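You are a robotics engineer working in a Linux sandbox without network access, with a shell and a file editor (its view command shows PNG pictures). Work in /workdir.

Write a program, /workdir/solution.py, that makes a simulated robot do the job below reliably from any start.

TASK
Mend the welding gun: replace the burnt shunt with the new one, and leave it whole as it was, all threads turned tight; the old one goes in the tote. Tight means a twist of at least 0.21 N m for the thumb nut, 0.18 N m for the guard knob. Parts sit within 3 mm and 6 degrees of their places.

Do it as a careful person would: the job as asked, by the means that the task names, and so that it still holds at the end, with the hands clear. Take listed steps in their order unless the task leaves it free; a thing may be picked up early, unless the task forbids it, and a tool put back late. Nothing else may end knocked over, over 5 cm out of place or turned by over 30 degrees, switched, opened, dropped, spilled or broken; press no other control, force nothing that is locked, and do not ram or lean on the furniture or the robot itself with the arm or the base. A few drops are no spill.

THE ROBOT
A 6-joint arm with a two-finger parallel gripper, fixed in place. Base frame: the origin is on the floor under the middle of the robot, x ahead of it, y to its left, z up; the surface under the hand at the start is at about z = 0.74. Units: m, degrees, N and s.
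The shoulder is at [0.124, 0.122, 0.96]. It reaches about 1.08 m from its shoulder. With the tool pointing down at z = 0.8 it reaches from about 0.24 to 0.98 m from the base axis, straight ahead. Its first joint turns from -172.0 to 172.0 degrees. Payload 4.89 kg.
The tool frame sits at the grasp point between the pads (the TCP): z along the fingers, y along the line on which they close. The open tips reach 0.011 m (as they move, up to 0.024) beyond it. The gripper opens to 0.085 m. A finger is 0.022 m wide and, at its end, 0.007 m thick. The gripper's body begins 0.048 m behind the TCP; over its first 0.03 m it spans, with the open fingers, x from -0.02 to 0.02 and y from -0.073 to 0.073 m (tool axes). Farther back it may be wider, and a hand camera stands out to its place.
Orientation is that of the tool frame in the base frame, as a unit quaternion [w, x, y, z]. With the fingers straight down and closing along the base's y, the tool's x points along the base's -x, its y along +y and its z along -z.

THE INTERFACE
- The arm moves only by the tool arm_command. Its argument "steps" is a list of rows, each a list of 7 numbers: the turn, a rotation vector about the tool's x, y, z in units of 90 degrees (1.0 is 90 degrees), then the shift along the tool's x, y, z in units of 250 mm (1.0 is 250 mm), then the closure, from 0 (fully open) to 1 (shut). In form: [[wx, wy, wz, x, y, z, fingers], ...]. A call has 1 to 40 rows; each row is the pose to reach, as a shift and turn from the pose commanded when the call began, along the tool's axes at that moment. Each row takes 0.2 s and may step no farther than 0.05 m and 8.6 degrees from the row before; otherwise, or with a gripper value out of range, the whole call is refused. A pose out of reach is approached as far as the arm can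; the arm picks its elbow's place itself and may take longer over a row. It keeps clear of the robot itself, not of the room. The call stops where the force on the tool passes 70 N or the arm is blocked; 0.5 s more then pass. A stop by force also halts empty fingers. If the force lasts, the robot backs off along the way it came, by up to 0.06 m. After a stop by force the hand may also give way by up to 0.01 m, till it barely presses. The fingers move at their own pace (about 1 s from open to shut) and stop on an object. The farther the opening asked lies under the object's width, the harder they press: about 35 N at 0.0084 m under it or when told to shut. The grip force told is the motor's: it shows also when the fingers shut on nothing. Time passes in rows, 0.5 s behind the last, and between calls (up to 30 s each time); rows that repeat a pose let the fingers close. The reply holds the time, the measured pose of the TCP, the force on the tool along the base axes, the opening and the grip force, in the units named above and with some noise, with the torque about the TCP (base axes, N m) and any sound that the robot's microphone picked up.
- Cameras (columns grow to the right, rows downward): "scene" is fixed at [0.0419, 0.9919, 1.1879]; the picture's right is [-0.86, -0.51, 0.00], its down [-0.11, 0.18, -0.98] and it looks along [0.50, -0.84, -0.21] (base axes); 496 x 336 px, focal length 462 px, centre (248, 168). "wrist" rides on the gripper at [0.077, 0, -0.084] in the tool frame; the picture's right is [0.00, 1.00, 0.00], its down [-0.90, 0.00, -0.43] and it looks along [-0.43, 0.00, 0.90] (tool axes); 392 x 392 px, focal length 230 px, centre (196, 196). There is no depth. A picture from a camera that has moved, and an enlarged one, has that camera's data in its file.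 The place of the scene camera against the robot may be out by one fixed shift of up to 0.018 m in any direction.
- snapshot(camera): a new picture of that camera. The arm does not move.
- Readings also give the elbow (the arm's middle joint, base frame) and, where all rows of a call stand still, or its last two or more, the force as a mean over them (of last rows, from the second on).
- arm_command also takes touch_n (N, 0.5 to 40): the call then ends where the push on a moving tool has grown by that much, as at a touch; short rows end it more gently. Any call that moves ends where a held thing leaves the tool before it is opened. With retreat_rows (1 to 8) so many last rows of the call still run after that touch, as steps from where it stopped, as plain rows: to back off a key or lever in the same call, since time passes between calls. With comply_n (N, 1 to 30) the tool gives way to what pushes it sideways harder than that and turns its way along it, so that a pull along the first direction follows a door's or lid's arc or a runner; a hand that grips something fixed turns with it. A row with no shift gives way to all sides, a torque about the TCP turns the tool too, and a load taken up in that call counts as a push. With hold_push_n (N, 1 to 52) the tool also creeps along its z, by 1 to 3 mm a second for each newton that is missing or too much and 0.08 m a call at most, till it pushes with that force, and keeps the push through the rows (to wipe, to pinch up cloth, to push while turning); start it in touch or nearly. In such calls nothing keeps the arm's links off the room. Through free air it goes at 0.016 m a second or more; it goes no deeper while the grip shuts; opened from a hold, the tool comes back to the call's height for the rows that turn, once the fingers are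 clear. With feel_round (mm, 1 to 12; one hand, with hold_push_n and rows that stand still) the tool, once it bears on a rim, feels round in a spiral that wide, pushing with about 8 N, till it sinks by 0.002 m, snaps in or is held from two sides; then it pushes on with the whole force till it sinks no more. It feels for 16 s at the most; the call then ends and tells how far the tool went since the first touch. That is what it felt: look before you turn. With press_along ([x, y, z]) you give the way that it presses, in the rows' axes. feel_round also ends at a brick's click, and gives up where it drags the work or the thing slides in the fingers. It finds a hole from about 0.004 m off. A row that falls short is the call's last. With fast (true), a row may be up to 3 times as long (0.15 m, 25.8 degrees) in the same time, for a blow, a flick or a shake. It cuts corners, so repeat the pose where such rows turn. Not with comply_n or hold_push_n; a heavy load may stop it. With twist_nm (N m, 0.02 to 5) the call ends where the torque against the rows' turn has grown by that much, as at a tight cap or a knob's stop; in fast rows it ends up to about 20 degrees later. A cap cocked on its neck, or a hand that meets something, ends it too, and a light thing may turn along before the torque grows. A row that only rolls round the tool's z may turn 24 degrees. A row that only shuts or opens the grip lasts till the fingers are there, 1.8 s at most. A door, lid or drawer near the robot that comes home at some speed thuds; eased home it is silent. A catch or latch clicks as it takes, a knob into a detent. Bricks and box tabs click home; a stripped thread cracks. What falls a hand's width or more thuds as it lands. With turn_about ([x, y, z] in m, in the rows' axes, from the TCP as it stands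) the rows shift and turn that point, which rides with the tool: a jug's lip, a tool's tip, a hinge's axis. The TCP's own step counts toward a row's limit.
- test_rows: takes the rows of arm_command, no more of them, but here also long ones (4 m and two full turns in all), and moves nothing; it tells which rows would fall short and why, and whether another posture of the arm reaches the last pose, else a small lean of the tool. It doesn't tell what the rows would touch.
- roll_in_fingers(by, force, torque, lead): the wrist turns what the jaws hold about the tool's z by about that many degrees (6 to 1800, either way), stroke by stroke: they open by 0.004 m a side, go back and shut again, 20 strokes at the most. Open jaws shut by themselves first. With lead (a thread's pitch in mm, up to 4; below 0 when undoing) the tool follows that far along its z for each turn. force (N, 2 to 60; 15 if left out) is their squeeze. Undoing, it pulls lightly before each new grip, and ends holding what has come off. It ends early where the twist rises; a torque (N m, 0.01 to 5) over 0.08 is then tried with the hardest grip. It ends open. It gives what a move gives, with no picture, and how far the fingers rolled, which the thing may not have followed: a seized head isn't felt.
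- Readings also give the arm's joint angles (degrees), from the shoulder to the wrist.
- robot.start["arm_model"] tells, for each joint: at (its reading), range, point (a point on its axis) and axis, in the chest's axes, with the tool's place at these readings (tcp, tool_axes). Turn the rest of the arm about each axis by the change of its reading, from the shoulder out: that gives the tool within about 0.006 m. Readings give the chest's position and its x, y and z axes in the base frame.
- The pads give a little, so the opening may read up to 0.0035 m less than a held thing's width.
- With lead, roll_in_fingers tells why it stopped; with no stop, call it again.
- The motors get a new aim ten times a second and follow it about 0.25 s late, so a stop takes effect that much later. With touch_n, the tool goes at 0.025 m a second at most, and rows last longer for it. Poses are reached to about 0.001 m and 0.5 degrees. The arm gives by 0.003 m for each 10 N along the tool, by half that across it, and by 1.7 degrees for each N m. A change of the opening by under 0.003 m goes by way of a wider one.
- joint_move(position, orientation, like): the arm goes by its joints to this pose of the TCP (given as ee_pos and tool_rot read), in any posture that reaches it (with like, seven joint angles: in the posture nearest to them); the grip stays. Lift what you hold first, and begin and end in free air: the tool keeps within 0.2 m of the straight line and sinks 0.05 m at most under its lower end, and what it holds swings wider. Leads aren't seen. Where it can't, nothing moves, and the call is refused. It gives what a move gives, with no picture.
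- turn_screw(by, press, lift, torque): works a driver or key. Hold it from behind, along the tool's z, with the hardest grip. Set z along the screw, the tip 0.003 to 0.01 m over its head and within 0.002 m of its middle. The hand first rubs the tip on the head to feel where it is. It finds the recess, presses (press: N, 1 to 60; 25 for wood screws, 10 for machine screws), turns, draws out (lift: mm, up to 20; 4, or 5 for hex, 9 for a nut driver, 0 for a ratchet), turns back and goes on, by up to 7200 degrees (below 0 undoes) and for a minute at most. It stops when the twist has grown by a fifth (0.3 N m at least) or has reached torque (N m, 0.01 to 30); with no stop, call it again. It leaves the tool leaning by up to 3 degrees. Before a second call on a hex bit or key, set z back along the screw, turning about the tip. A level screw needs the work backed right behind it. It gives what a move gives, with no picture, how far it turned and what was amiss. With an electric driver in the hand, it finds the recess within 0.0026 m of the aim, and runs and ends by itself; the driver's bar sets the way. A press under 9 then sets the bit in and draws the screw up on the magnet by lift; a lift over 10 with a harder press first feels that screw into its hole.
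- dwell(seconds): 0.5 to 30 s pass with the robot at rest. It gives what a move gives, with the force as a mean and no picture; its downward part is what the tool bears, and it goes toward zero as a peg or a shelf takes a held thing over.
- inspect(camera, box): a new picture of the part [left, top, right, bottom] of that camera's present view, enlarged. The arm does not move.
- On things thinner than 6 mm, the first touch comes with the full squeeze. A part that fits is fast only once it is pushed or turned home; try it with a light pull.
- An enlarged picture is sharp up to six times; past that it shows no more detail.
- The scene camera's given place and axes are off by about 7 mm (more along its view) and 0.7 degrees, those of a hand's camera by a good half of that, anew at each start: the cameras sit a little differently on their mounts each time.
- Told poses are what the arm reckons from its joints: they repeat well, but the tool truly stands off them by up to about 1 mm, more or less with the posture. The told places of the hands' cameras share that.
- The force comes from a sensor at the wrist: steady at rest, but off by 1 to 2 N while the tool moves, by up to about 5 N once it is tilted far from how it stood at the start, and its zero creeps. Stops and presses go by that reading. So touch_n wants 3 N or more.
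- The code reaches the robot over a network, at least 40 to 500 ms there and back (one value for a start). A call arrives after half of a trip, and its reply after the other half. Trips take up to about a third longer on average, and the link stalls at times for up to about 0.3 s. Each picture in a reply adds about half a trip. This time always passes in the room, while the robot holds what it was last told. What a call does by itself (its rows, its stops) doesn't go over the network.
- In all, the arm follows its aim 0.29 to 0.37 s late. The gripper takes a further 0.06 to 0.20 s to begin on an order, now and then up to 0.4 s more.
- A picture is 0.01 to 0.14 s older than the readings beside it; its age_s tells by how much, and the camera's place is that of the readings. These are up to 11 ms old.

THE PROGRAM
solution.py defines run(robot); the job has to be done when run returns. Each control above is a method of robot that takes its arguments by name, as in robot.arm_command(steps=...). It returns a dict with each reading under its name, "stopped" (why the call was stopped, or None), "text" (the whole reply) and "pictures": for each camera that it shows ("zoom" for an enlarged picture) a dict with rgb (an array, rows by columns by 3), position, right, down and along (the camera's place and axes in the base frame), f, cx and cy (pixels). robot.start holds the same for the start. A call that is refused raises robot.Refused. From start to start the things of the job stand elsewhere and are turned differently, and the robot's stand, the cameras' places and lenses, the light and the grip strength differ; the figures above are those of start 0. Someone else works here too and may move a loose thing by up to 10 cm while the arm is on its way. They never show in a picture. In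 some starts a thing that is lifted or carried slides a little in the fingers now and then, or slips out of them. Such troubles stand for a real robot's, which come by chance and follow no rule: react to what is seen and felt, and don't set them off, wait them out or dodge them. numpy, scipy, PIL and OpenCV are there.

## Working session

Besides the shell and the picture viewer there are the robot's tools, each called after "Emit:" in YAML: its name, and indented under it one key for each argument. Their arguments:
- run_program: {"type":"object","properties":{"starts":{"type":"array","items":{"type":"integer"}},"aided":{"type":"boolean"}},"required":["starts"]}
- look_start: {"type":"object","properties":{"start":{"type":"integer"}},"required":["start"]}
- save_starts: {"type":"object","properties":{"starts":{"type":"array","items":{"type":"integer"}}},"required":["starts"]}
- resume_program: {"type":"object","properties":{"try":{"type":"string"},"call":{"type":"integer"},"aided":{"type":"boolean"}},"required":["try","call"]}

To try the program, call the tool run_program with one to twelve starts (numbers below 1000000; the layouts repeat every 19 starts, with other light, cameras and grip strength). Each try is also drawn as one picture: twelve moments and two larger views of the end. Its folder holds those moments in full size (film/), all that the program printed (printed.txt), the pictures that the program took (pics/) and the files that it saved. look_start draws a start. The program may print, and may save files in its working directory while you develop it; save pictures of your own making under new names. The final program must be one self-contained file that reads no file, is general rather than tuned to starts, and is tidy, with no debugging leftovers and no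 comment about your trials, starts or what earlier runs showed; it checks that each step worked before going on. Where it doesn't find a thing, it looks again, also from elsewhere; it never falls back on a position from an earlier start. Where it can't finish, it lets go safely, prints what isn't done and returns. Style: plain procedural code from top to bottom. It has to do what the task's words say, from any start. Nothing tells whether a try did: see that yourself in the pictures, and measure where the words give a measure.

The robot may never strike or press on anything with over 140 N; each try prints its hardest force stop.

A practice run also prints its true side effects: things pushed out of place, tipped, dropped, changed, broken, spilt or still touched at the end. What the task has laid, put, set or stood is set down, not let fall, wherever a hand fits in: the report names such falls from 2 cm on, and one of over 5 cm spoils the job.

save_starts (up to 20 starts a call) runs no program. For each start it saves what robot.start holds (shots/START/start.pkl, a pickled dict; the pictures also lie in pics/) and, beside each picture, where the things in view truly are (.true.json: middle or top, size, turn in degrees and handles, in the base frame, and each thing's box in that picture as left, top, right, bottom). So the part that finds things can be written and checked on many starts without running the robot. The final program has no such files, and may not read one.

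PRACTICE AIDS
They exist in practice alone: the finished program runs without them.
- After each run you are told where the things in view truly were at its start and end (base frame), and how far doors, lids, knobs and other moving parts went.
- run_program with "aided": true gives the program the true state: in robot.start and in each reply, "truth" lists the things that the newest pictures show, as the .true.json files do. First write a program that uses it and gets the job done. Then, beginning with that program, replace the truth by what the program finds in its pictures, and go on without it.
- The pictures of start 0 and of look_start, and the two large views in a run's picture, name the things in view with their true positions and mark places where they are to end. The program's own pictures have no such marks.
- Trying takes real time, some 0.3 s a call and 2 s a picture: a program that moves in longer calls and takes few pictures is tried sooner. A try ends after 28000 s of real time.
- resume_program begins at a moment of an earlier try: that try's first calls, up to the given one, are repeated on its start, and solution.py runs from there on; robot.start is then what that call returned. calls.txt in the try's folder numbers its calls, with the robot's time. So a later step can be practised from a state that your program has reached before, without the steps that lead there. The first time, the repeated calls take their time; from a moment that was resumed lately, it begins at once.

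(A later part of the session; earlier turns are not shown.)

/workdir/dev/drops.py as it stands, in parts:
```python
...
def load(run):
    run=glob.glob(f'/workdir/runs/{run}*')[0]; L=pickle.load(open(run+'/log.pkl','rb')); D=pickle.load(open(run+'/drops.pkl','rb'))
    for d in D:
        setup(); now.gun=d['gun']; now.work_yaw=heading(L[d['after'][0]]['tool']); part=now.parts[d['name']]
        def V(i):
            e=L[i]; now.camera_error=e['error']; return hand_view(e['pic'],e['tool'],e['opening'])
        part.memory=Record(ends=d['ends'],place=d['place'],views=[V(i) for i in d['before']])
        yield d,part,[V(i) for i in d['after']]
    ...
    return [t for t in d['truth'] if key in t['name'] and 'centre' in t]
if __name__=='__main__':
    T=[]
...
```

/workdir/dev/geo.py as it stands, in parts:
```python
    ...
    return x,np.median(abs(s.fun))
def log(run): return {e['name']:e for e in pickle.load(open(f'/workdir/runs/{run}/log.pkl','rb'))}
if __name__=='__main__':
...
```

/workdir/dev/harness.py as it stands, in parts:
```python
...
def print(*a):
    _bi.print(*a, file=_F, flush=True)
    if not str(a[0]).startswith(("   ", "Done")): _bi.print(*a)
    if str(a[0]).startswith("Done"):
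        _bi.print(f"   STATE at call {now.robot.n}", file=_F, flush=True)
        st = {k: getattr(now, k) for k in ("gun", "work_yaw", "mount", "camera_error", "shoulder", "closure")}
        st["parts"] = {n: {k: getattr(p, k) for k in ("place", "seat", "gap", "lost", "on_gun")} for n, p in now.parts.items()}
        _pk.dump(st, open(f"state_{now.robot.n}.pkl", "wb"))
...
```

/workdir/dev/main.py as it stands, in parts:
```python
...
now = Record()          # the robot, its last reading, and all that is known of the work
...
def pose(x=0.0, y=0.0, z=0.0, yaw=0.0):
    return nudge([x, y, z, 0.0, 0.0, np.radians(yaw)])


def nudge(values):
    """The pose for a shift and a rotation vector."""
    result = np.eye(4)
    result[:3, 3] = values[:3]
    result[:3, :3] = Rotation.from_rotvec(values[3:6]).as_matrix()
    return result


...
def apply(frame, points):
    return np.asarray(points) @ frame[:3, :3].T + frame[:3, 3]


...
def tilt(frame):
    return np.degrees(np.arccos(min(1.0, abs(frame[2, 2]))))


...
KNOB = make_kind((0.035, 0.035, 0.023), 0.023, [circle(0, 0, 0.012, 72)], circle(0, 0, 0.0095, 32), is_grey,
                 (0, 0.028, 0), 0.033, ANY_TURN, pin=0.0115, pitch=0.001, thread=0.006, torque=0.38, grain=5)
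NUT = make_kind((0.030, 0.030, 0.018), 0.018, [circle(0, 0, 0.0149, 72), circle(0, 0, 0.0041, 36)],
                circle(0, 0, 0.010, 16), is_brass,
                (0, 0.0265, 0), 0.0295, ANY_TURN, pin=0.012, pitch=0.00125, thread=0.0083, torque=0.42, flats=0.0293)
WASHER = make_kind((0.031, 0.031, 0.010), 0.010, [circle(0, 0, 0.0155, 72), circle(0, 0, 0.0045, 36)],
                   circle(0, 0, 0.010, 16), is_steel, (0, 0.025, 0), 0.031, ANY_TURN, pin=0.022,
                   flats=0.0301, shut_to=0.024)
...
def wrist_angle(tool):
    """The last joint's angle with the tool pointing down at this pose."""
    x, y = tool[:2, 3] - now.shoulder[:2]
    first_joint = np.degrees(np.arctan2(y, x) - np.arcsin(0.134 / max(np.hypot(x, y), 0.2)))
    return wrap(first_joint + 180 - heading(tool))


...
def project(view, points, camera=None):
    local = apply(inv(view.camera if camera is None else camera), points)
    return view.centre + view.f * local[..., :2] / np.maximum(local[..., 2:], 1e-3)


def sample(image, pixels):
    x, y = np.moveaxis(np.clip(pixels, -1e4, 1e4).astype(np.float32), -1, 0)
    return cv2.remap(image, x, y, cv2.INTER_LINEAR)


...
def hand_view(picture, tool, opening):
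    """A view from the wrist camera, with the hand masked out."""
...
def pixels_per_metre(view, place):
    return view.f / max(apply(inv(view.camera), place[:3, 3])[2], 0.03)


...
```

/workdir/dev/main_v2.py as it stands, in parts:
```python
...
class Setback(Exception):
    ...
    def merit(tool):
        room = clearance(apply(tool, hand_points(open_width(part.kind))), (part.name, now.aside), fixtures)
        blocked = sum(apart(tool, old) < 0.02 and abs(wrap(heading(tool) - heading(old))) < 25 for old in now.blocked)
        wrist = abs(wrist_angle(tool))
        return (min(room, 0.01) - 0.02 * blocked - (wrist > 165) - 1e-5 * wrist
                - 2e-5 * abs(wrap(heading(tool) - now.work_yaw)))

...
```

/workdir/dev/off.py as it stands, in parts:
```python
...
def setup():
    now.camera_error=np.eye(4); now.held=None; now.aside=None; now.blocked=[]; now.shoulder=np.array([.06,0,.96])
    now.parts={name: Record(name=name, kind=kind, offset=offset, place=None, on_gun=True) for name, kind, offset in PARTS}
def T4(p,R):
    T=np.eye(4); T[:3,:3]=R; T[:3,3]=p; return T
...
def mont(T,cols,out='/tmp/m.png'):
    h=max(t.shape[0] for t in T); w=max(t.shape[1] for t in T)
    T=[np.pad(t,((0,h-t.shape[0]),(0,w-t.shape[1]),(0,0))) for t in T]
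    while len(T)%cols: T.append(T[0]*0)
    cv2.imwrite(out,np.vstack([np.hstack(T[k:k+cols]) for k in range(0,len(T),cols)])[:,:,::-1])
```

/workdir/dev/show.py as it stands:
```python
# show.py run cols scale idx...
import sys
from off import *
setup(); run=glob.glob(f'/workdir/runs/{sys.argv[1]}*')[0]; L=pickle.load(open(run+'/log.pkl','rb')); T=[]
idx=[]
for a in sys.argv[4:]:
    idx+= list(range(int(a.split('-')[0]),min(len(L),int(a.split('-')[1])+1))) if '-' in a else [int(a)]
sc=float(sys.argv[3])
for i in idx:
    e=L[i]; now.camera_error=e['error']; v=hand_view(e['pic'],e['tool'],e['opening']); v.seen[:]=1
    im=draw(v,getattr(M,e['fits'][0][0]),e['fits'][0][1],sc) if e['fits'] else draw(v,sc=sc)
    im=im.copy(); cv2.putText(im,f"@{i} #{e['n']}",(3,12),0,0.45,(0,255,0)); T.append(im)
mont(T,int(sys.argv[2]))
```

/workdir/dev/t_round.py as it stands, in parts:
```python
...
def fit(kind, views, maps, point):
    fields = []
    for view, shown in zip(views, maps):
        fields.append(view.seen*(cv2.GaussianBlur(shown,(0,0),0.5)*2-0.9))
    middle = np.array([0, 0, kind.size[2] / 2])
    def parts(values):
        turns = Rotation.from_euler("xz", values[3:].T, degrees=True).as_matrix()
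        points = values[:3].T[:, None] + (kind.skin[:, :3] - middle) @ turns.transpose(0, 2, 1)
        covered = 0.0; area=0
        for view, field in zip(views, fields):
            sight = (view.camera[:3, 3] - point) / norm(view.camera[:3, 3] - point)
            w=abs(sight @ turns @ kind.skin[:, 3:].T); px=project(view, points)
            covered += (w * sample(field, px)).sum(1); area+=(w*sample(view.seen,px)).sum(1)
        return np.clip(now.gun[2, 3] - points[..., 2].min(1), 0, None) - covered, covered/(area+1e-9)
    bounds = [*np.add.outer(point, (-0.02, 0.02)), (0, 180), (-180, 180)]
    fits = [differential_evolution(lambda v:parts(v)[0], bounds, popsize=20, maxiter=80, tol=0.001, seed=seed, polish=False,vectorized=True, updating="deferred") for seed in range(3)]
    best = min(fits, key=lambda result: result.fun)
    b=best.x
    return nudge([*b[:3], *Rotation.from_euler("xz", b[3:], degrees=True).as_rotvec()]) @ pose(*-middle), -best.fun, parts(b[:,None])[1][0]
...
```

View /tmp/m.png

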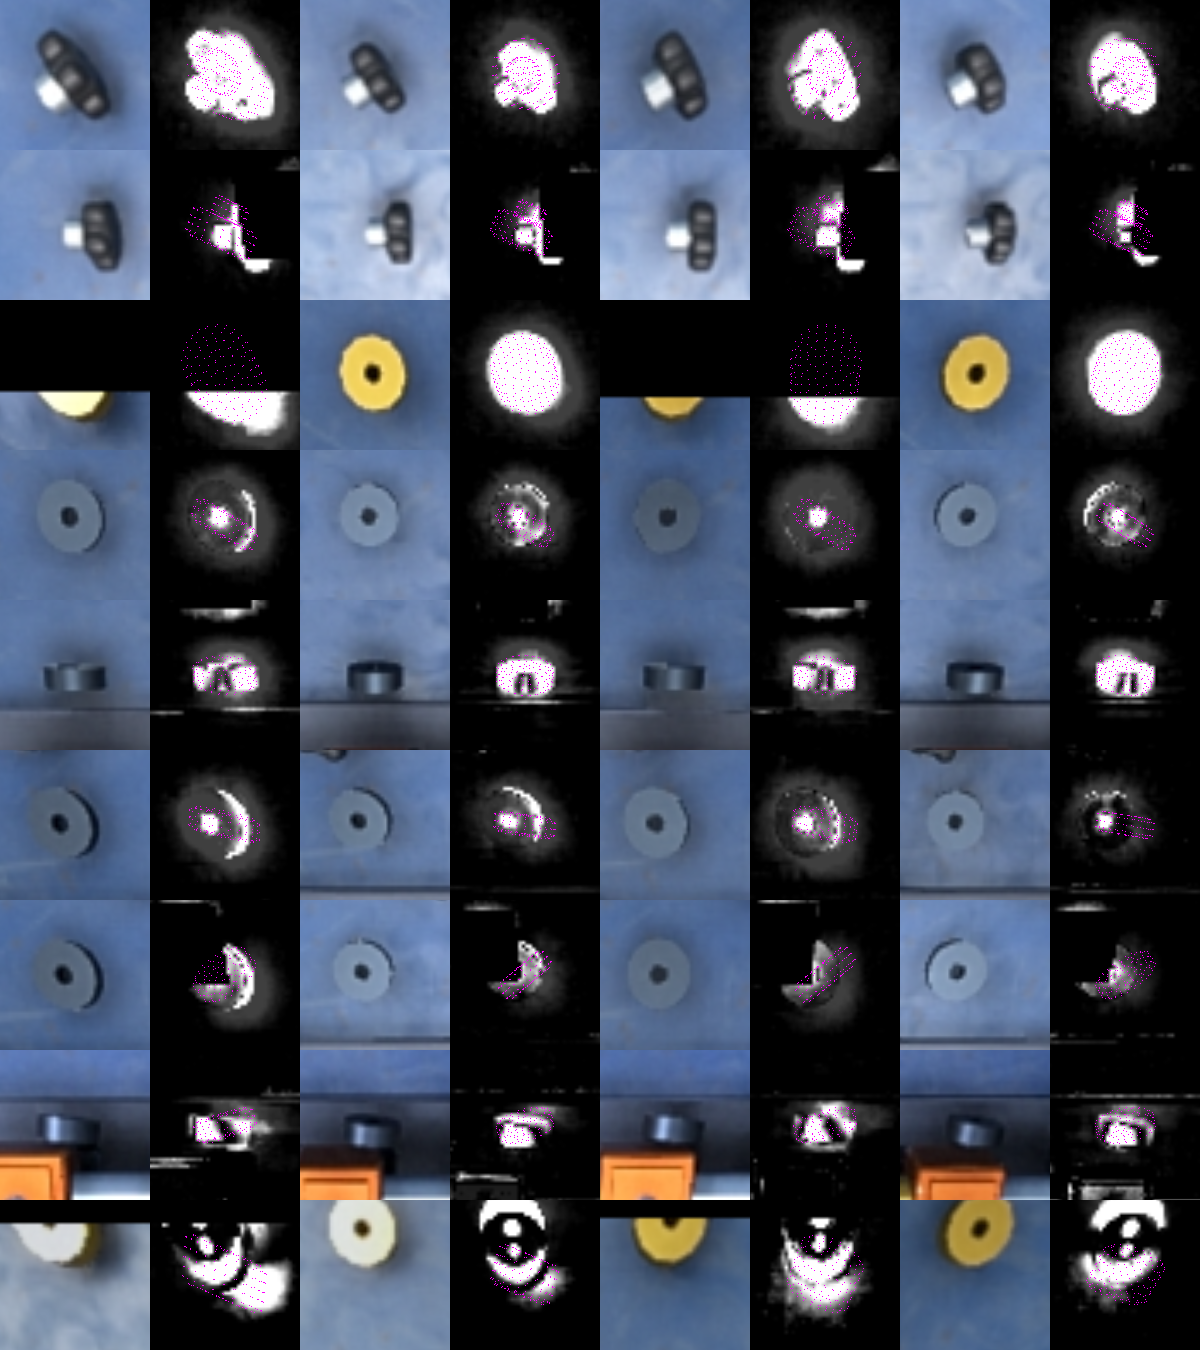

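```bash
cd /workdir/dev; cat > t_edge.py <<'E'
import sys,time
from off import *
KNOB.drums=[(0.008,0,0.009),(0.015,0.009,0.023)]; NUT.drums=[(0.0147,0,0.018)]; WASHER.drums=[(0.0155,0,0.01)]
def unit(v): return v/norm(v,axis=-1,keepdims=True)
def edge_field(image):
    slope = (cv2.Sobel(image, -1, 1, 0) + 1j * cv2.Sobel(image, -1, 0, 1)) / 8
    doubled = (slope ** 2).sum(-1)
    return doubled / (abs(doubled) + (1 + 0.025 * image.mean(-1)) ** 2)
AROUND=np.concatenate([np.linspace(90,450,25),[90]*2,np.linspace(90,-90,13),[-90]*3])
DEPTH=np.concatenate([[1]*25,[1/3,-1/3],[-1]*13,[-1/3,1/3,1]])
def outlines(kind, view, middles, axes):
    sight=unit(view.camera[:3,3]-middles); side=unit(np.cross(axes,sight)); front=np.cross(side,axes)
    near=np.sign((sight*axes).sum(1,keepdims=True))
    ring=np.cos(np.radians(AROUND))[:,None]*front[:,None]+np.sin(np.radians(AROUND))[:,None]*side[:,None]
    return [project(view,middles[:,None]+r*ring+((lo+hi-kind.top+(hi-lo)*near*DEPTH)/2)[...,None]*axes[:,None]) for r,lo,hi in kind.drums]
def axis_of(v): return np.column_stack([np.sin(v[3])*np.cos(v[4]),np.sin(v[3])*np.sin(v[4]),np.cos(v[3])])
def fit(kind, views, point, zr=0.02):
    fields=[]
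    for view in views:
        mm=pixels_per_metre(view,pose(*point))/1000
        f=edge_field(cv2.GaussianBlur(view.image,(0,0),0.25*mm)*np.float32(mm/1.5)/np.float32(1))
        g=cv2.GaussianBlur(view.image,(0,0),0.25*mm)
        slope=(cv2.Sobel(g,-1,1,0)+1j*cv2.Sobel(g,-1,0,1))/8*mm
        d=(slope**2).sum(-1); f=d/(abs(d)+(GA+GB*g.mean(-1))**2)
        fields.append(cv2.GaussianBlur(np.dstack([f.real,f.imag]).astype(np.float32)*view.seen[...,None],(0,0),0.4*mm))
    def support(values):
        total=length=0
        for view,field in zip(views,fields):
            for line in outlines(kind,view,values[:3].T,axis_of(values)):
                step=np.diff(line,axis=1)@[1,1j]
                edge=sample(field,(line[:,1:]+line[:,:-1])/2)@[1,-1j]
                total=total-(edge*step**2/(abs(step)+1e-9)).real.sum(1); length=length+abs(step).sum(1)
        return total/length
    bounds=[*np.add.outer(point[:2],(-0.015,0.015)),point[2]+np.array([-zr,zr]),(0,np.pi),(-4,4)]
    fits=[differential_evolution(lambda v:-support(v),bounds,popsize=30,maxiter=100,tol=0.002,seed=s,polish=False,vectorized=True,updating="deferred") for s in range(4)]
    best=min(fits,key=lambda r:r.fun)
    return best.x,sorted(round(-float(f.fun),2) for f in fits),fields
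GA,GB=6,0.08
if __name__=='__main__':
  setup(); T=[]
  for run,idx,kind,key,pt in (('035_start13',[16],KNOB,'knob',0),('035_start13',[33],KNOB,'knob',0),('035_start13',[47],KNOB,'knob',0),('035_start3',[88],WASHER,'washer',0),('035_start11',[118],WASHER,'washer',(0.319,0.555,0.765)),('035_start6',[87],NUT,'nut',(0.411,0.07,0.749)),('035_start12',[102+43],KNOB,'knob',0),
     ('035_start3',[201],KNOB,'knob',1),('035_start3',[200],KNOB,'knob',1),('035_start3',[90],WASHER,'washer',1),('035_start3',[139],WASHER,'washer',1),('035_start6',[111],NUT,'nut',1)):
    L=pickle.load(open(f'/workdir/runs/{run}/log.pkl','rb')); V=[]
    for i in idx:
        e=L[i]; now.camera_error=e['error']; V.append(hand_view(e['pic'],e['tool'],e['opening']))
    if pt==0: pt=min((t['centre'] for t in e['truth'] if key in t['name']),key=lambda c:norm(np.array(c)-e['asks'][0][1][:3,3]))
    elif pt==1: pt=apply(e['asks'][0][1],(0,0,kind.top/2))
    pt=np.array(pt); t0=time.time(); x,q,F=fit(kind,V,pt,0.004)
    print(run,idx,np.round((x[:3]-pt)*1e3),np.round(axis_of(x[:,None])[0],2),q,round(time.time()-t0,1))
    im=V[0].image.astype('u1').copy()
    for line in outlines(kind,V[0],x[None,:3],axis_of(x[:,None])): cv2.polylines(im,[np.int32(line[0].round())],False,(255,0,255))
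    T+=[cv2.resize(a,(200,200),interpolation=cv2.INTER_AREA) for a in (im,np.dstack([norm(F[0],axis=2)*255]*3).astype('u1'))]
  mont(T,6)
E
python t_edge.py
```

```text
035_start13 [16] [-2.  4. -4.] [-0.08 -0.65  0.76] [0.37, 0.37, 0.37, 0.4] 1.0
035_start13 [33] [0. 0. 3.] [-0.71  0.7  -0.07] [0.36, 0.36, 0.63, 0.63] 1.0
035_start13 [47] [ 2.  2. -0.] [-0.71  0.7   0.04] [0.34, 0.34, 0.58, 0.58] 1.0
035_start3 [88] [-1. -1.  0.] [ 1.   -0.02  0.01] [0.43, 0.43, 0.43, 0.55] 0.7
035_start11 [118] [-0.  0.  3.] [-0.78 -0.62 -0.07] [0.47, 0.48, 0.49, 0.52] 0.9
035_start6 [87] [ 0. -1.  4.] [-0.03  0.04 -1.  ] [0.85, 0.85, 0.85, 0.85] 0.6
035_start12 [145] [ 1. -2.  3.] [-0.08  0.28 -0.96] [0.32, 0.32, 0.33, 0.33] 0.9
035_start3 [201] [-13.  10.   4.] [-0.99  0.   -0.12] [0.39, 0.39, 0.39, 0.43] 0.8
035_start3 [200] [ 3. 14. -4.] [-0.99 -0.11 -0.1 ] [0.55, 0.57, 0.57, 0.57] 0.5
035_start3 [90] [  4. -15.  -4.] [ 0.99 -0.01  0.17] [0.66, 0.66, 0.66, 0.66] 0.6
035_start3 [139] [ 9. -2. -0.] [-0.32 -0.57  0.76] [0.51, 0.51, 0.52, 0.52] 0.6
035_start6 [111] [4. 3. 4.] [-1.    0.02 -0.07] [0.5, 0.5, 0.53, 0.54] 0.7
```

View /tmp/m.png

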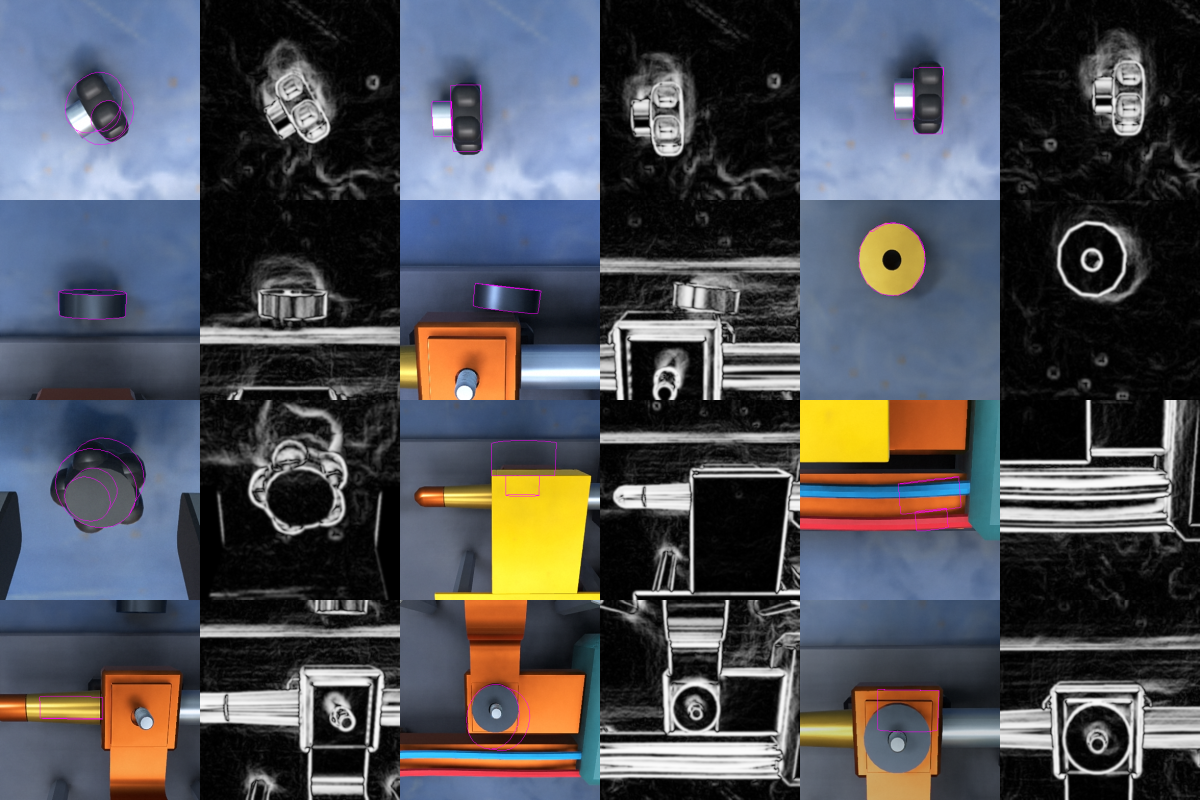

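```bash
cd /workdir/dev; python - <<'E'
s=open('t_edge.py').read()
s=s.replace("(0.015,0.009,0.023)]","(0.015,0.009,0.023)][::-1]")
s=s.replace("""fields.append(cv2.GaussianBlur(np.dstack([f.real,f.imag]).astype(np.float32)*view.seen[...,None],(0,0),0.4*mm))""",
"""fields.append(cv2.GaussianBlur(np.dstack([f.real,f.imag,kind.tint(g)]).astype(np.float32)*view.seen[...,None],(0,0),0.4*mm))""")
s=s.replace("""        total=length=0
""","""        total=length=col=0
""")
s=s.replace("""            for line in outlines(kind,view,values[:3].T,axis_of(values)):
""","""            lines=outlines(kind,view,values[:3].T,axis_of(values)); mid=(lines[0].min(1,keepdims=True)+lines[0].max(1,keepdims=True))/2
            col=col+sum(sample(field,mid+k*(lines[0]-mid))[...,2].mean(1) for k in (0.5,0.85))/2/len(views)
            for line in lines:
""")
s=s.replace("@[1,-1j]","@[1,-1j,0]").replace("return total/length","return (total/length+0.6*col) if not both else (total/length,col)").replace("def support(values):","def support(values,both=False):")
s=s.replace("return best.x,sorted(round(-float(f.fun),2) for f in fits),fields","return best.x,(sorted(round(-float(f.fun),2) for f in fits),np.round(support(best.x[:,None],True),2).ravel()),fields")
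s=s.replace("np.dstack([norm(F[0],axis=2)*255]*3)","np.dstack([norm(F[0][...,:2],axis=2)*255]*2+[F[0][...,2]*255])").replace("range(4)]","range(8)]")
s=s.replace("GA,GB=6,0.08","GA,GB=6,0.08\nKNOB.tint=lambda c:(np.ptp(c,axis=-1)<0.2*c.max(-1)+6)&(c.max(-1)<130)\nNUT.tint=lambda c:(c[...,1]>0.97*c[...,2])&(c[...,1]>0.7*c[...,0])&(c[...,0]>0.97*c[...,2])")
open('t_edge.py','w').write(s)
E
python t_edge.py
```

```text
035_start13 [16] [ 1.  0. -4.] [-0.97  0.26 -0.05] ([0.75, 1.0, 1.0, 1.0, 1.11, 1.11, 1.11, 1.11], array([0.58, 0.88])) 1.9
035_start13 [33] [ 3.  2. -3.] [-0.72  0.69 -0.07] ([1.05, 1.05, 1.16, 1.16, 1.16, 1.16, 1.16, 1.16], array([0.61, 0.92])) 1.8
035_start13 [47] [ 2.  2. -4.] [-0.7   0.72  0.03] ([1.06, 1.06, 1.12, 1.12, 1.12, 1.12, 1.12, 1.12], array([0.57, 0.91])) 1.8
035_start3 [88] [-1. -1. -1.] [ 1.   -0.02  0.01] ([1.03, 1.03, 1.03, 1.03, 1.03, 1.15, 1.16, 1.16], array([0.56, 1.  ])) 2.1
035_start11 [118] [-0.  0. -1.] [0.78 0.62 0.07] ([0.98, 1.0, 1.0, 1.07, 1.1, 1.15, 1.15, 1.15], array([0.55, 1.  ])) 2.6
035_start6 [87] [ 1. -1.  4.] [-0.07 -0.03  1.  ] ([1.45, 1.45, 1.45, 1.45, 1.45, 1.45, 1.45, 1.45], array([0.85, 1.  ])) 1.5
035_start12 [145] [ 5.  6. -4.] [-0.17  0.01 -0.98] ([0.85, 0.87, 0.87, 0.87, 0.87, 0.87, 0.87, 0.87], array([0.32, 0.92])) 2.0
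035_start3 [201] [ -9. -13.   4.] [-0.99 -0.04 -0.14] ([0.88, 0.88, 0.91, 0.91, 0.91, 0.91, 0.91, 0.91], array([0.38, 0.89])) 1.3
035_start3 [200] [-10.  15.   3.] [-1.   -0.06 -0.08] ([0.91, 0.92, 0.92, 0.92, 0.92, 0.92, 0.92, 0.92], array([0.58, 0.55])) 1.8
035_start3 [90] [ -8. -15.  -4.] [-0.99 -0.05 -0.12] ([0.83, 0.83, 0.85, 1.05, 1.05, 1.05, 1.05, 1.05], array([0.48, 0.96])) 1.7
035_start3 [139] [ 8. -3. -4.] [-0.19  0.86  0.47] ([0.92, 0.94, 0.96, 0.96, 0.96, 0.96, 0.96, 0.96], array([0.51, 0.75])) 1.3
035_start6 [111] [10. 10. -2.] [ 0.03 -1.   -0.05] ([0.5, 0.5, 0.5, 0.5, 0.5, 0.53, 0.54, 0.59], array([0.58, 0.02])) 1.5
```

View /tmp/m.png

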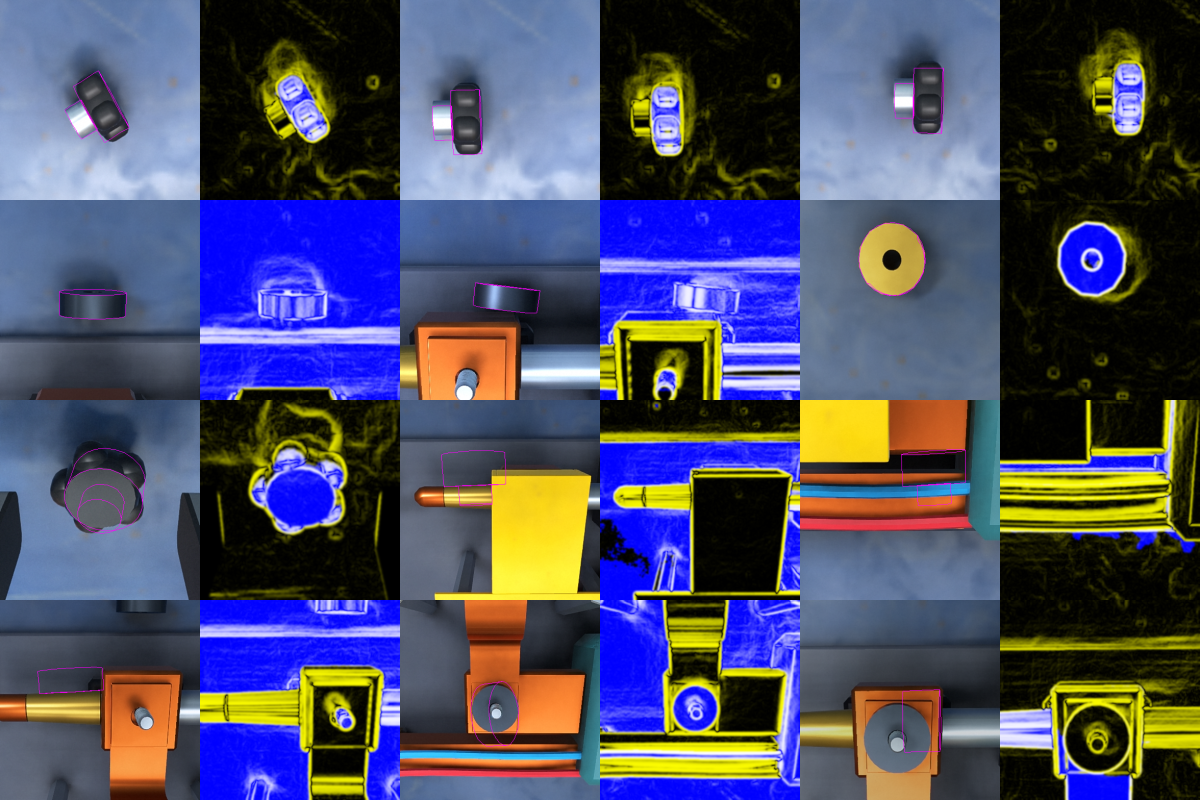

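```bash
cd /workdir/dev; cat > stats.py <<'E'
import re,glob,sys,collections,numpy as np
S=collections.defaultdict(list)
for pat in sys.argv[1:]:
  for f in glob.glob(f'/workdir/runs/{pat}*/log.txt'):
    for l in open(f):
        m=re.match(r'\s+@(\d+) (.+?) (OK|NONE) r([\d.]+) free=(\w+) score([\d.]+) sup([\d.]+) vis([\d.]+) merit([\d.]+) next[\d.]+ at.* tl([\d.]+) err\(\[(.*?)\], (.*?), (.*?)\)',l)
        if not m: continue
        e=np.array(eval('['+m[11]+']')); tt=m[13]
        good=np.linalg.norm(e[:2])<5 and (abs(e[2])<6 or 'tote' in m[2]) and (tt=='None' or float(tt)<12 or (float(tt)>168 and ('nut' in m[2] or 'washer' in m[2])))
        r=float(m[4]); name=m[2] if 'shunt' in m[2] else m[2].split()[-1]
        S[name,'far' if r>0.2 else 'lvl' if r==0.025 else 'seat' if r==0.006 else 'near',good].append((float(m[9]),f.split('/')[-2][:3]+'s'+f.split('/')[-2][9:]+'@'+m[1],e[2],float(m[10])))
for k in sorted(S):
    v=sorted(S[k],reverse=not k[2]); z=[x[2] for x in v]
    print(k,len(v),[x[:2] for x in v[:3]],'median',v[len(v)//2][0],*(('dz',min(z),max(z),'tilt',max(x[3] for x in v)) if k[2] else ()))
E
python stats.py 029 030 031 033 034 035; python show.py 035_start6 2 1 92 99
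```

```text
('burnt shunt', 'far', np.False_) 32 [(1.18, '034s1@102'), (1.17, '034s1@119'), (1.16, '034s1@89')] median 1.06
('burnt shunt', 'far', True) 4 [(1.83, '035s10@51'), (1.84, '034s1@30'), (1.85, '034s1@14')] median 1.85 dz -0.4 -0.4 tilt 0.0
('burnt shunt', 'lvl', np.False_) 9 [(1.64, '034s1@24'), (1.35, '034s1@112'), (1.31, '034s1@95')] median 1.29
('burnt shunt', 'lvl', True) 4 [(1.73, '035s10@46'), (1.83, '034s1@40'), (1.85, '034s1@9')] median 1.85 dz -3.1 -0.9 tilt 5.0
('burnt shunt', 'near', True) 43 [(1.27, '031s9@34'), (1.36, '035s12@51'), (1.37, '031s8@56')] median 1.57 dz -0.5 0.4 tilt 0.0
('guard', 'far', np.False_) 55 [(1.74, '031s9@0'), (1.73, '035s14@0'), (1.72, '035s3@0')] median 1.28
('guard', 'far', True) 19 [(1.27, '029s7@24'), (1.3, '029s7@18'), (1.31, '029s7@6')] median 1.68 dz -5.3 4.4 tilt 0.8
('guard', 'lvl', False) 18 [(1.85, '035s12@128'), (1.83, '035s12@112'), (1.72, '035s2@207')] median 1.17
('guard', 'lvl', True) 2 [(1.97, '035s12@102'), (1.98, '035s11@334')] median 1.98 dz -0.0 0.8 tilt 0.4
('guard', 'near', np.False_) 16 [(1.47, '035s14@154'), (1.45, '035s14@174'), (1.41, '035s14@159')] median 1.35
('guard', 'near', True) 52 [(1.69, '031s8@97'), (1.69, '031s9@75'), (1.7, '030s5@61')] median 1.89 dz -1.6 0.6 tilt 0.8
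('guard', 'seat', True) 13 [(1.82, '030s5@64'), (1.89, '029s18@35'), (1.92, '031s7@76')] median 1.95 dz -1.2 -0.1 tilt 0.1
('knob', 'far', np.False_) 72 [(1.64, '035s13@134'), (1.41, '035s13@129'), (1.39, '035s13@72')] median 1.02
('knob', 'far', True) 51 [(1.15, '035s3@363'), (1.18, '035s3@213'), (1.18, '035s3@268')] median 1.27 dz -0.1 -0.1 tilt 0.0
('knob', 'lvl', np.False_) 22 [(1.0, '035s3@388'), (0.96, '035s13@33'), (0.94, '035s13@16')] median 0.78
('knob', 'near', True) 53 [(1.59, '035s2@11'), (1.61, '031s1@82'), (1.63, '035s11@348')] median 1.79 dz -0.9 1.3 tilt 1.3
('knob', 'seat', True) 12 [(1.74, '031s1@83'), (1.74, '035s10@128'), (1.76, '035s12@148')] median 1.8 dz -1.8 0.1 tilt 0.8
('new shunt', 'far', np.False_) 19 [(1.31, '030s15@6'), (1.23, '035s6@5'), (1.22, '030s7@5')] median 0.98
('new shunt', 'far', True) 21 [(1.59, '031s7@6'), (1.64, '030s7@6'), (1.69, '030s0@6')] median 1.92 dz -0.5 0.7 tilt 0.0
('new shunt', 'lvl', True) 1 [(1.53, '035s10@68')] median 1.53 dz -1.5 -1.5 tilt 1.1
('new shunt', 'near', True) 38 [(1.54, '029s4@16'), (1.6, '035s10@63'), (1.62, '035s10@78')] median 1.8 dz -1.3 1.7 tilt 2.2
('new shunt', 'seat', True) 17 [(1.35, '035s10@81'), (1.36, '030s15@28'), (1.39, '035s11@60')] median 1.45 dz -1.1 1.2 tilt 4.6
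('nut', 'far', False) 5 [(1.21, '035s6@105'), (1.2, '035s6@101'), (1.07, '035s6@100')] median 1.07
('nut', 'lvl', np.False_) 2 [(1.68, '035s6@127'), (1.45, '035s6@111')] median 1.45
('nut', 'lvl', True) 4 [(1.9, '035s6@87'), (1.98, '030s0@51'), (1.98, '035s3@168')] median 1.98 dz -3.5 -2.9 tilt 0.6
('nut', 'near', np.False_) 3 [(1.62, '035s6@133'), (1.28, '035s6@122'), (1.19, '035s6@132')] median 1.28
('nut', 'near', True) 126 [(1.72, '035s11@323'), (1.78, '031s9@62'), (1.79, '035s11@315')] median 1.96 dz -1.1 2.2 tilt 2.8
('nut', 'seat', True) 31 [(1.84, '031s7@70'), (1.88, '031s7@63'), (1.89, '029s4@30')] median 1.93 dz -2.3 -0.9 tilt 0.8
('tote', 'far', np.False_) 17 [(1.67, '030s7@89'), (1.25, '029s15@5'), (1.15, '031s1@6')] median 1.07
('tote', 'far', True) 40 [(1.7, '030s7@29'), (1.72, '030s7@56'), (1.72, '035s2@5')] median 1.85 dz -0.5 0.7 tilt 0.0
('tote', 'near', True) 17 [(1.58, '035s6@42'), (1.62, '031s7@35'), (1.74, '035s2@52')] median 1.82 dz -0.5 0.4 tilt 0.0
('washer', 'far', False) 98 [(1.48, '031s8@35'), (1.47, '035s11@189'), (1.41, '035s11@170')] median 1.15
('washer', 'far', True) 4 [(1.81, '029s15@23'), (1.94, '031s8@44'), (1.95, '029s18@23')] median 1.95 dz -0.2 -0.1 tilt 0.0
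('washer', 'lvl', np.False_) 29 [(1.46, '035s11@120'), (1.25, '035s3@140'), (1.1, '035s11@137')] median 0.98
('washer', 'lvl', True) 18 [(1.72, '035s11@291'), (1.77, '035s2@80'), (1.82, '030s15@46')] median 1.88 dz -1.9 -0.4 tilt 1.2
('washer', 'near', False) 3 [(1.14, '030s0@33'), (1.03, '030s15@31'), (0.81, '035s11@65')] median 1.03
('washer', 'near', True) 146 [(1.07, '030s5@33'), (1.66, '029s18@19'), (1.69, '030s0@37')] median 1.92 dz -5.6 2.4 tilt 2.1
('washer', 'seat', True) 33 [(1.73, '035s2@87'), (1.75, '030s15@50'), (1.79, '035s10@89')] median 1.83 dz -1.6 0.4 tilt 0.8
```

View /tmp/m.png

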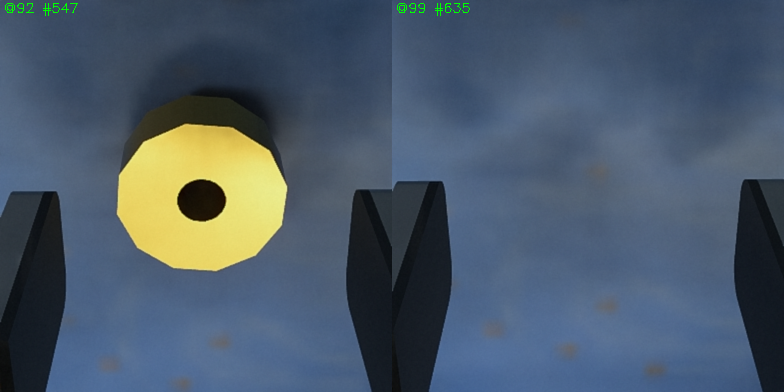

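```bash
cd /workdir/dev; python - <<'E'
from off import *
s=pickle.load(open(sorted(glob.glob('/workdir/shots/*/start.pkl'))[0],'rb')); am=s['arm_model']
print({k:np.round(v,3).tolist() for k,v in am.items()}); print(s['joint angles'], s['chest position'])
now.shoulder=np.add(s["chest position"], am["point"][0])
def wrist(tool):
    middle = apply(tool, (0, 0, -0.242))
    x, y = middle[:2] - now.shoulder[:2]
    bearing = np.arctan2(y, x) - np.arcsin(0.134 / max(np.hypot(x, y), 0.2))
    across = np.array([-np.sin(bearing), np.cos(bearing), 0])
    link = np.cross(tool[:3, 2], across)
    return middle, link / norm(link), across
def wa(tool):
    x, y, _ = wrist(tool)[1] @ tool[:3, :3]
    return np.degrees(np.arctan2(y, -x))
rng=np.random.default_rng(0)
for _ in range(6):
    d=rng.uniform(-1,1,7)*[40,20,0,20,45,55,150]; T=np.eye(4); P=[]
    for p,a,q in zip(am['point'],am['axis'],d):
        P.append(apply(T,p)+s['chest position']); T=T@pose(*p)@nudge([0,0,0,*(np.radians(q)*np.array(a))])@pose(*-np.array(p))
    tool=pose(*s['chest position'])@T@T4(am['tcp'],np.array(am['tool_axes']).T)
    m,l,a=wrist(tool)
    print(round(tilt(tool)),round(s['joint angles'][6]+d[6],1),round(wa(tool),1),round(wrist_angle(tool),1),np.round(m-0.1*l-0.134*a-P[4],3), np.round(m-0.1*l-P[5],3))
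E
```

```text
Traceback (most recent call last):
  File "<stdin>", line 3, in <module>
numpy._core._exceptions._UFuncOutputCastingError: Cannot cast ufunc 'multiply' output from dtype('float64') to dtype('bool') with casting rule 'same_kind'
```

```bash
cd /workdir/dev; cat > t_fk.py <<'E'
from off import *
s=pickle.load(open(sorted(glob.glob('/workdir/shots/*/start.pkl'))[0],'rb')); am=s['arm_model']
print(am); print(s['joint angles'], s['chest position'])
now.shoulder=np.add(s["chest position"], am["point"][0])
def wrist(tool):
    middle = apply(tool, (0, 0, -0.242))
    x, y = middle[:2] - now.shoulder[:2]
    bearing = np.arctan2(y, x) - np.arcsin(0.134 / max(np.hypot(x, y), 0.2))
    across = np.array([-np.sin(bearing), np.cos(bearing), 0])
    link = np.cross(tool[:3, 2], across)
    return middle, link / norm(link), across
def wa(tool):
    x, y, _ = wrist(tool)[1] @ tool[:3, :3]
    return np.degrees(np.arctan2(y, -x))
rng=np.random.default_rng(0)
for _ in range(6):
    d=rng.uniform(-1,1,7)*[40,20,0,20,45,55,150]; T=np.eye(4); P=[]
    for p,a,q in zip(am['point'],am['axis'],d):
        P.append(apply(T,p)+s['chest position']); T=T@pose(*p)@nudge([0,0,0,*(np.radians(q)*np.array(a))])@pose(*-np.array(p))
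    tool=pose(*s['chest position'])@T@T4(am['tcp'],np.array(am['tool_axes']).T)
    m,l,a=wrist(tool)
    print(round(tilt(tool)),round(s['joint angles'][6]+d[6],1),round(wa(tool),1),round(wrist_angle(tool),1),np.round(m-0.1*l-0.134*a-P[4],3), np.round(m-0.1*l-P[5],3))
E
python t_fk.py
```

```text
{'at': [-27.84, 1.12, 0.0, 91.84, 92.98, 89.99, -27.82], 'range': [[-170.0, 170.0], [-95.0, 112.0], [0.0, 0.0], [2.0, 164.0], [-66.0, 273.0], [-170.0, 170.0], [-175.0, 175.0]], 'point': [[0.06, 0.0, 0.0], [0.1244, 0.122, 0.0], [0.1244, 0.122, 0.0], [0.0706, 0.0023, 0.4249], [0.4168, -0.1805, 0.4047], [0.4761, -0.0682, 0.4047], [0.5645, -0.1149, 0.3047]], 'axis': [[0.0, 0.0, 1.0], [0.467, 0.8842, 0.0], [0.0, 0.0, 0.0], [0.467, 0.8842, 0.0], [-0.467, -0.8842, 0.0], [-0.8842, 0.467, -0.0004], [0.0004, -0.0001, -1.0]], 'slides': [False, False, False, False, False, False, False], 'tcp': [0.5646, -0.1149, 0.1627], 'tool_axes': [[-1.0, 0.0005, -0.0004], [0.0005, 1.0, -0.0001], [0.0004, -0.0001, -1.0]]}
[-27.8, 1.1, 0.0, 91.8, 93.0, 90.0, -27.8] [-0.0, -0.0, 0.96]
67 4.2 4.2 -14.5 [-0.002 -0.007 -0.   ] [ 0. -0. -0.]
67 -167.7 -167.7 163.2 [-0.001 -0.007  0.   ] [-0. -0.  0.]
11 -169.3 -169.3 -163.9 [-0.001 -0.007 -0.   ] [-0. -0. -0.]
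58 116.5 116.4 81.6 [-0.006 -0.004  0.   ] [-0.  0.  0.]
41 -20.2 -20.2 -38.9 [-0.002 -0.007 -0.   ] [-0. -0. -0.]
31 -81.2 -81.2 -91.8 [-0.005 -0.005  0.   ] [-0.  0. -0.]
```

```bash
cd /workdir/dev; grep -B12 "Done: take off the guard" ../runs/035_start12/log.txt | cut -c1-130 | tail -12; cat mkexp.py drop_lib.py; ls
```

```text
   #104 t240 arm_3  p[0.4868, 0.5564, 0.8931] h-135.3 tl0.3 j7 -3.2 F[-0.59, 0.24, 0.15] Tz0.02 o0.0732 
   #105 t245 arm_21 {'touch_n': 4} p[0.487, 0.5569, 0.8561] h-135.0 tl0.3 j7 -3.6 F[-0.58, 0.46, -0.39] Tz0.03 o0.0732 
   #106 t247 arm_1  p[0.487, 0.557, 0.8563] h-134.9 tl0.3 j7 -3.6 F[-0.47, 0.3, -0.2] Tz0.02 o0.056 
   #107 t250 arm_12 {'touch_n': 15} p[0.4866, 0.5567, 0.8739] h-134.9 tl0.3 j7 -3.6 F[-0.69, 0.13, -0.96] Tz0.0 o0.056 
   #108 t252 arm_4  p[0.4867, 0.5568, 0.9188] h-134.9 tl0.3 j7 -3.6 F[-0.58, 0.19, -0.86] Tz0.01 o0.056 
   #109 t255 arm_10  p[0.1963, 0.4659, 0.9195] h-135.0 tl0.2 j7 12.7 F[-1.22, -0.03, -1.41] Tz0.01 o0.056 
   #110 t261 arm_26 {'touch_n': 8} p[0.1964, 0.4645, 0.8041] h-135.5 tl0.2 j7 13.1 F[-0.59, 0.18, -0.89] Tz0.02 o0.056 
   #111 t266 arm_25 {'touch_n': 4} p[0.1961, 0.4656, 0.7686] h-135.0 tl0.4 j7 12.7 F[-1.0, 0.0, 0.4] Tz0.03 o0.056 stopped in row 
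   #112 t268 arm_4  p[0.1961, 0.4656, 0.7686] h-135.0 tl0.4 j7 12.7 F[-0.76, 0.31, -0.1] Tz0.02 o0.056 
   #113 t270 arm_1  p[0.1963, 0.4656, 0.7686] h-135.0 tl0.5 j7 12.4 F[-0.71, 0.13, 0.29] Tz0.02 o0.0732 
   #114 t272 arm_6  p[0.1958, 0.466, 0.9144] h-134.9 tl0.1 j7 12.6 F[-0.72, -0.14, -0.11] Tz0.01 o0.0732 
Done: take off the guard.
# mkexp.py run call exp.py  -> solution.py for resume_program
import sys, glob, base64
run=glob.glob(f'/workdir/runs/{sys.argv[1]}*')[0]
blob=base64.b64encode(open(f'{run}/state_{sys.argv[2]}.pkl','rb').read()).decode()
setup='''

def _restore(robot):
    import base64
    st = _pk.loads(base64.b64decode(%r))
    robot = _Proxy(robot)
    now.robot, now.held, now.aside, now.blocked = robot, None, None, []
    note(robot.start)
    now.lens = make_view(robot.snapshot(camera="wrist")["pictures"]["wrist"])
    now.parts = {name: Record(name=name, kind=kind, offset=offset, **st["parts"][name]) for name, kind, offset in PARTS}
    del st["parts"]
    now.__dict__.update(st)


def _drop(part):
    """Let go as a slip would."""
    now.held = None
    part.place, part.lost = pose(*now.tool[:2, 3], now.gun[2, 3], heading(now.tool @ now.hold)), True
    print("DROP", part.name, "at", np.round(apply(inv(now.gun) @ now.tool @ now.hold, (0, 0, 0)), 3))
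    set_opening(open_width(part.kind))
    command([[0, 0, 0, 0, 0, -0.003]] * 3)


def run(robot):
    _restore(robot)
    try:
        experiment()
    except Setback as why:
        print("GAVE UP", why)
    finally:
        _pk.dump(_LOG, open("log.pkl", "wb"))

''' % blob
open('/workdir/solution.py','w').write(open('main.py').read()+open('harness.py').read()+setup+open(sys.argv[3]).read())
import os, random
def _fling(part, a, b, share):
    """Carry from a toward b and let go on the way."""
    pa, pb = hand_pose(part, a, now.hold), hand_pose(part, b, now.hold)
    height = max(carry_height(pb), pa[2, 3])
    line = pb[:3, 3] - pa[:3, 3]; line[2] = 0; length = norm(line); unit = line / length
    lead = min(0.08, share * length)
    start = pose(*(unit * (share * length - lead))) @ raised(pa, height - pa[2, 3])
    travel(start)
    if share == 0:
        return _drop(part)
    d = inv(now.tool)[:3, :3] @ unit
    shut, wide = now.closure, float(1 - open_width(part.kind) / FULL_OPENING)
    rows = [[0, 0, 0, *(d * lead * k / 2 / 0.25), shut if k < 3 else wide] for k in (1, 2, 3)]
    note(now.robot.arm_command(steps=np.array(rows + rows[-1:]).tolist()))
    _drop(part)

def cycle(name, other, shares):
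    part = now.parts[name]
    for k, share in enumerate(shares):
        try:
            persist(take, part, other if k == 0 else part.seat)
        except Setback as why:
            print("RESULT FAIL", k - 1, why); return False
        if k: print("RESULT ok", k - 1, "t", now.reading["time_s"])
        try:
            if share is not None:
                _fling(part, part.seat, other, share)
        except Setback as why:
            print("natural", why)
    persist(park, part)
    return True
base.py
build.sh
cal2.py
drop_lib.py
drops.py
ed.py
ex1.py
ex10.py
ex11.py
ex2.py
ex3.py
ex4.py
ex5.py
ex6.py
ex7.py
ex8.py
ex9.py
exp1.py
exp2.py
exp3.py
exp4.py
expA.py
expB.py
geo.py
harness.py
lay.py
lm.py
main.py
main_v1.py
main_v2.py
main_v3.py
meas.py
meas2.py
mkexp.py
mont.py
off.py
parktest.py
refit.py
resume.py
show.py
stats.py
t1.py
t2.py
t3.py
t4.py
t5.py
t6.py
t7.py
t_edge.py
t_fk.py
t_round.py
```

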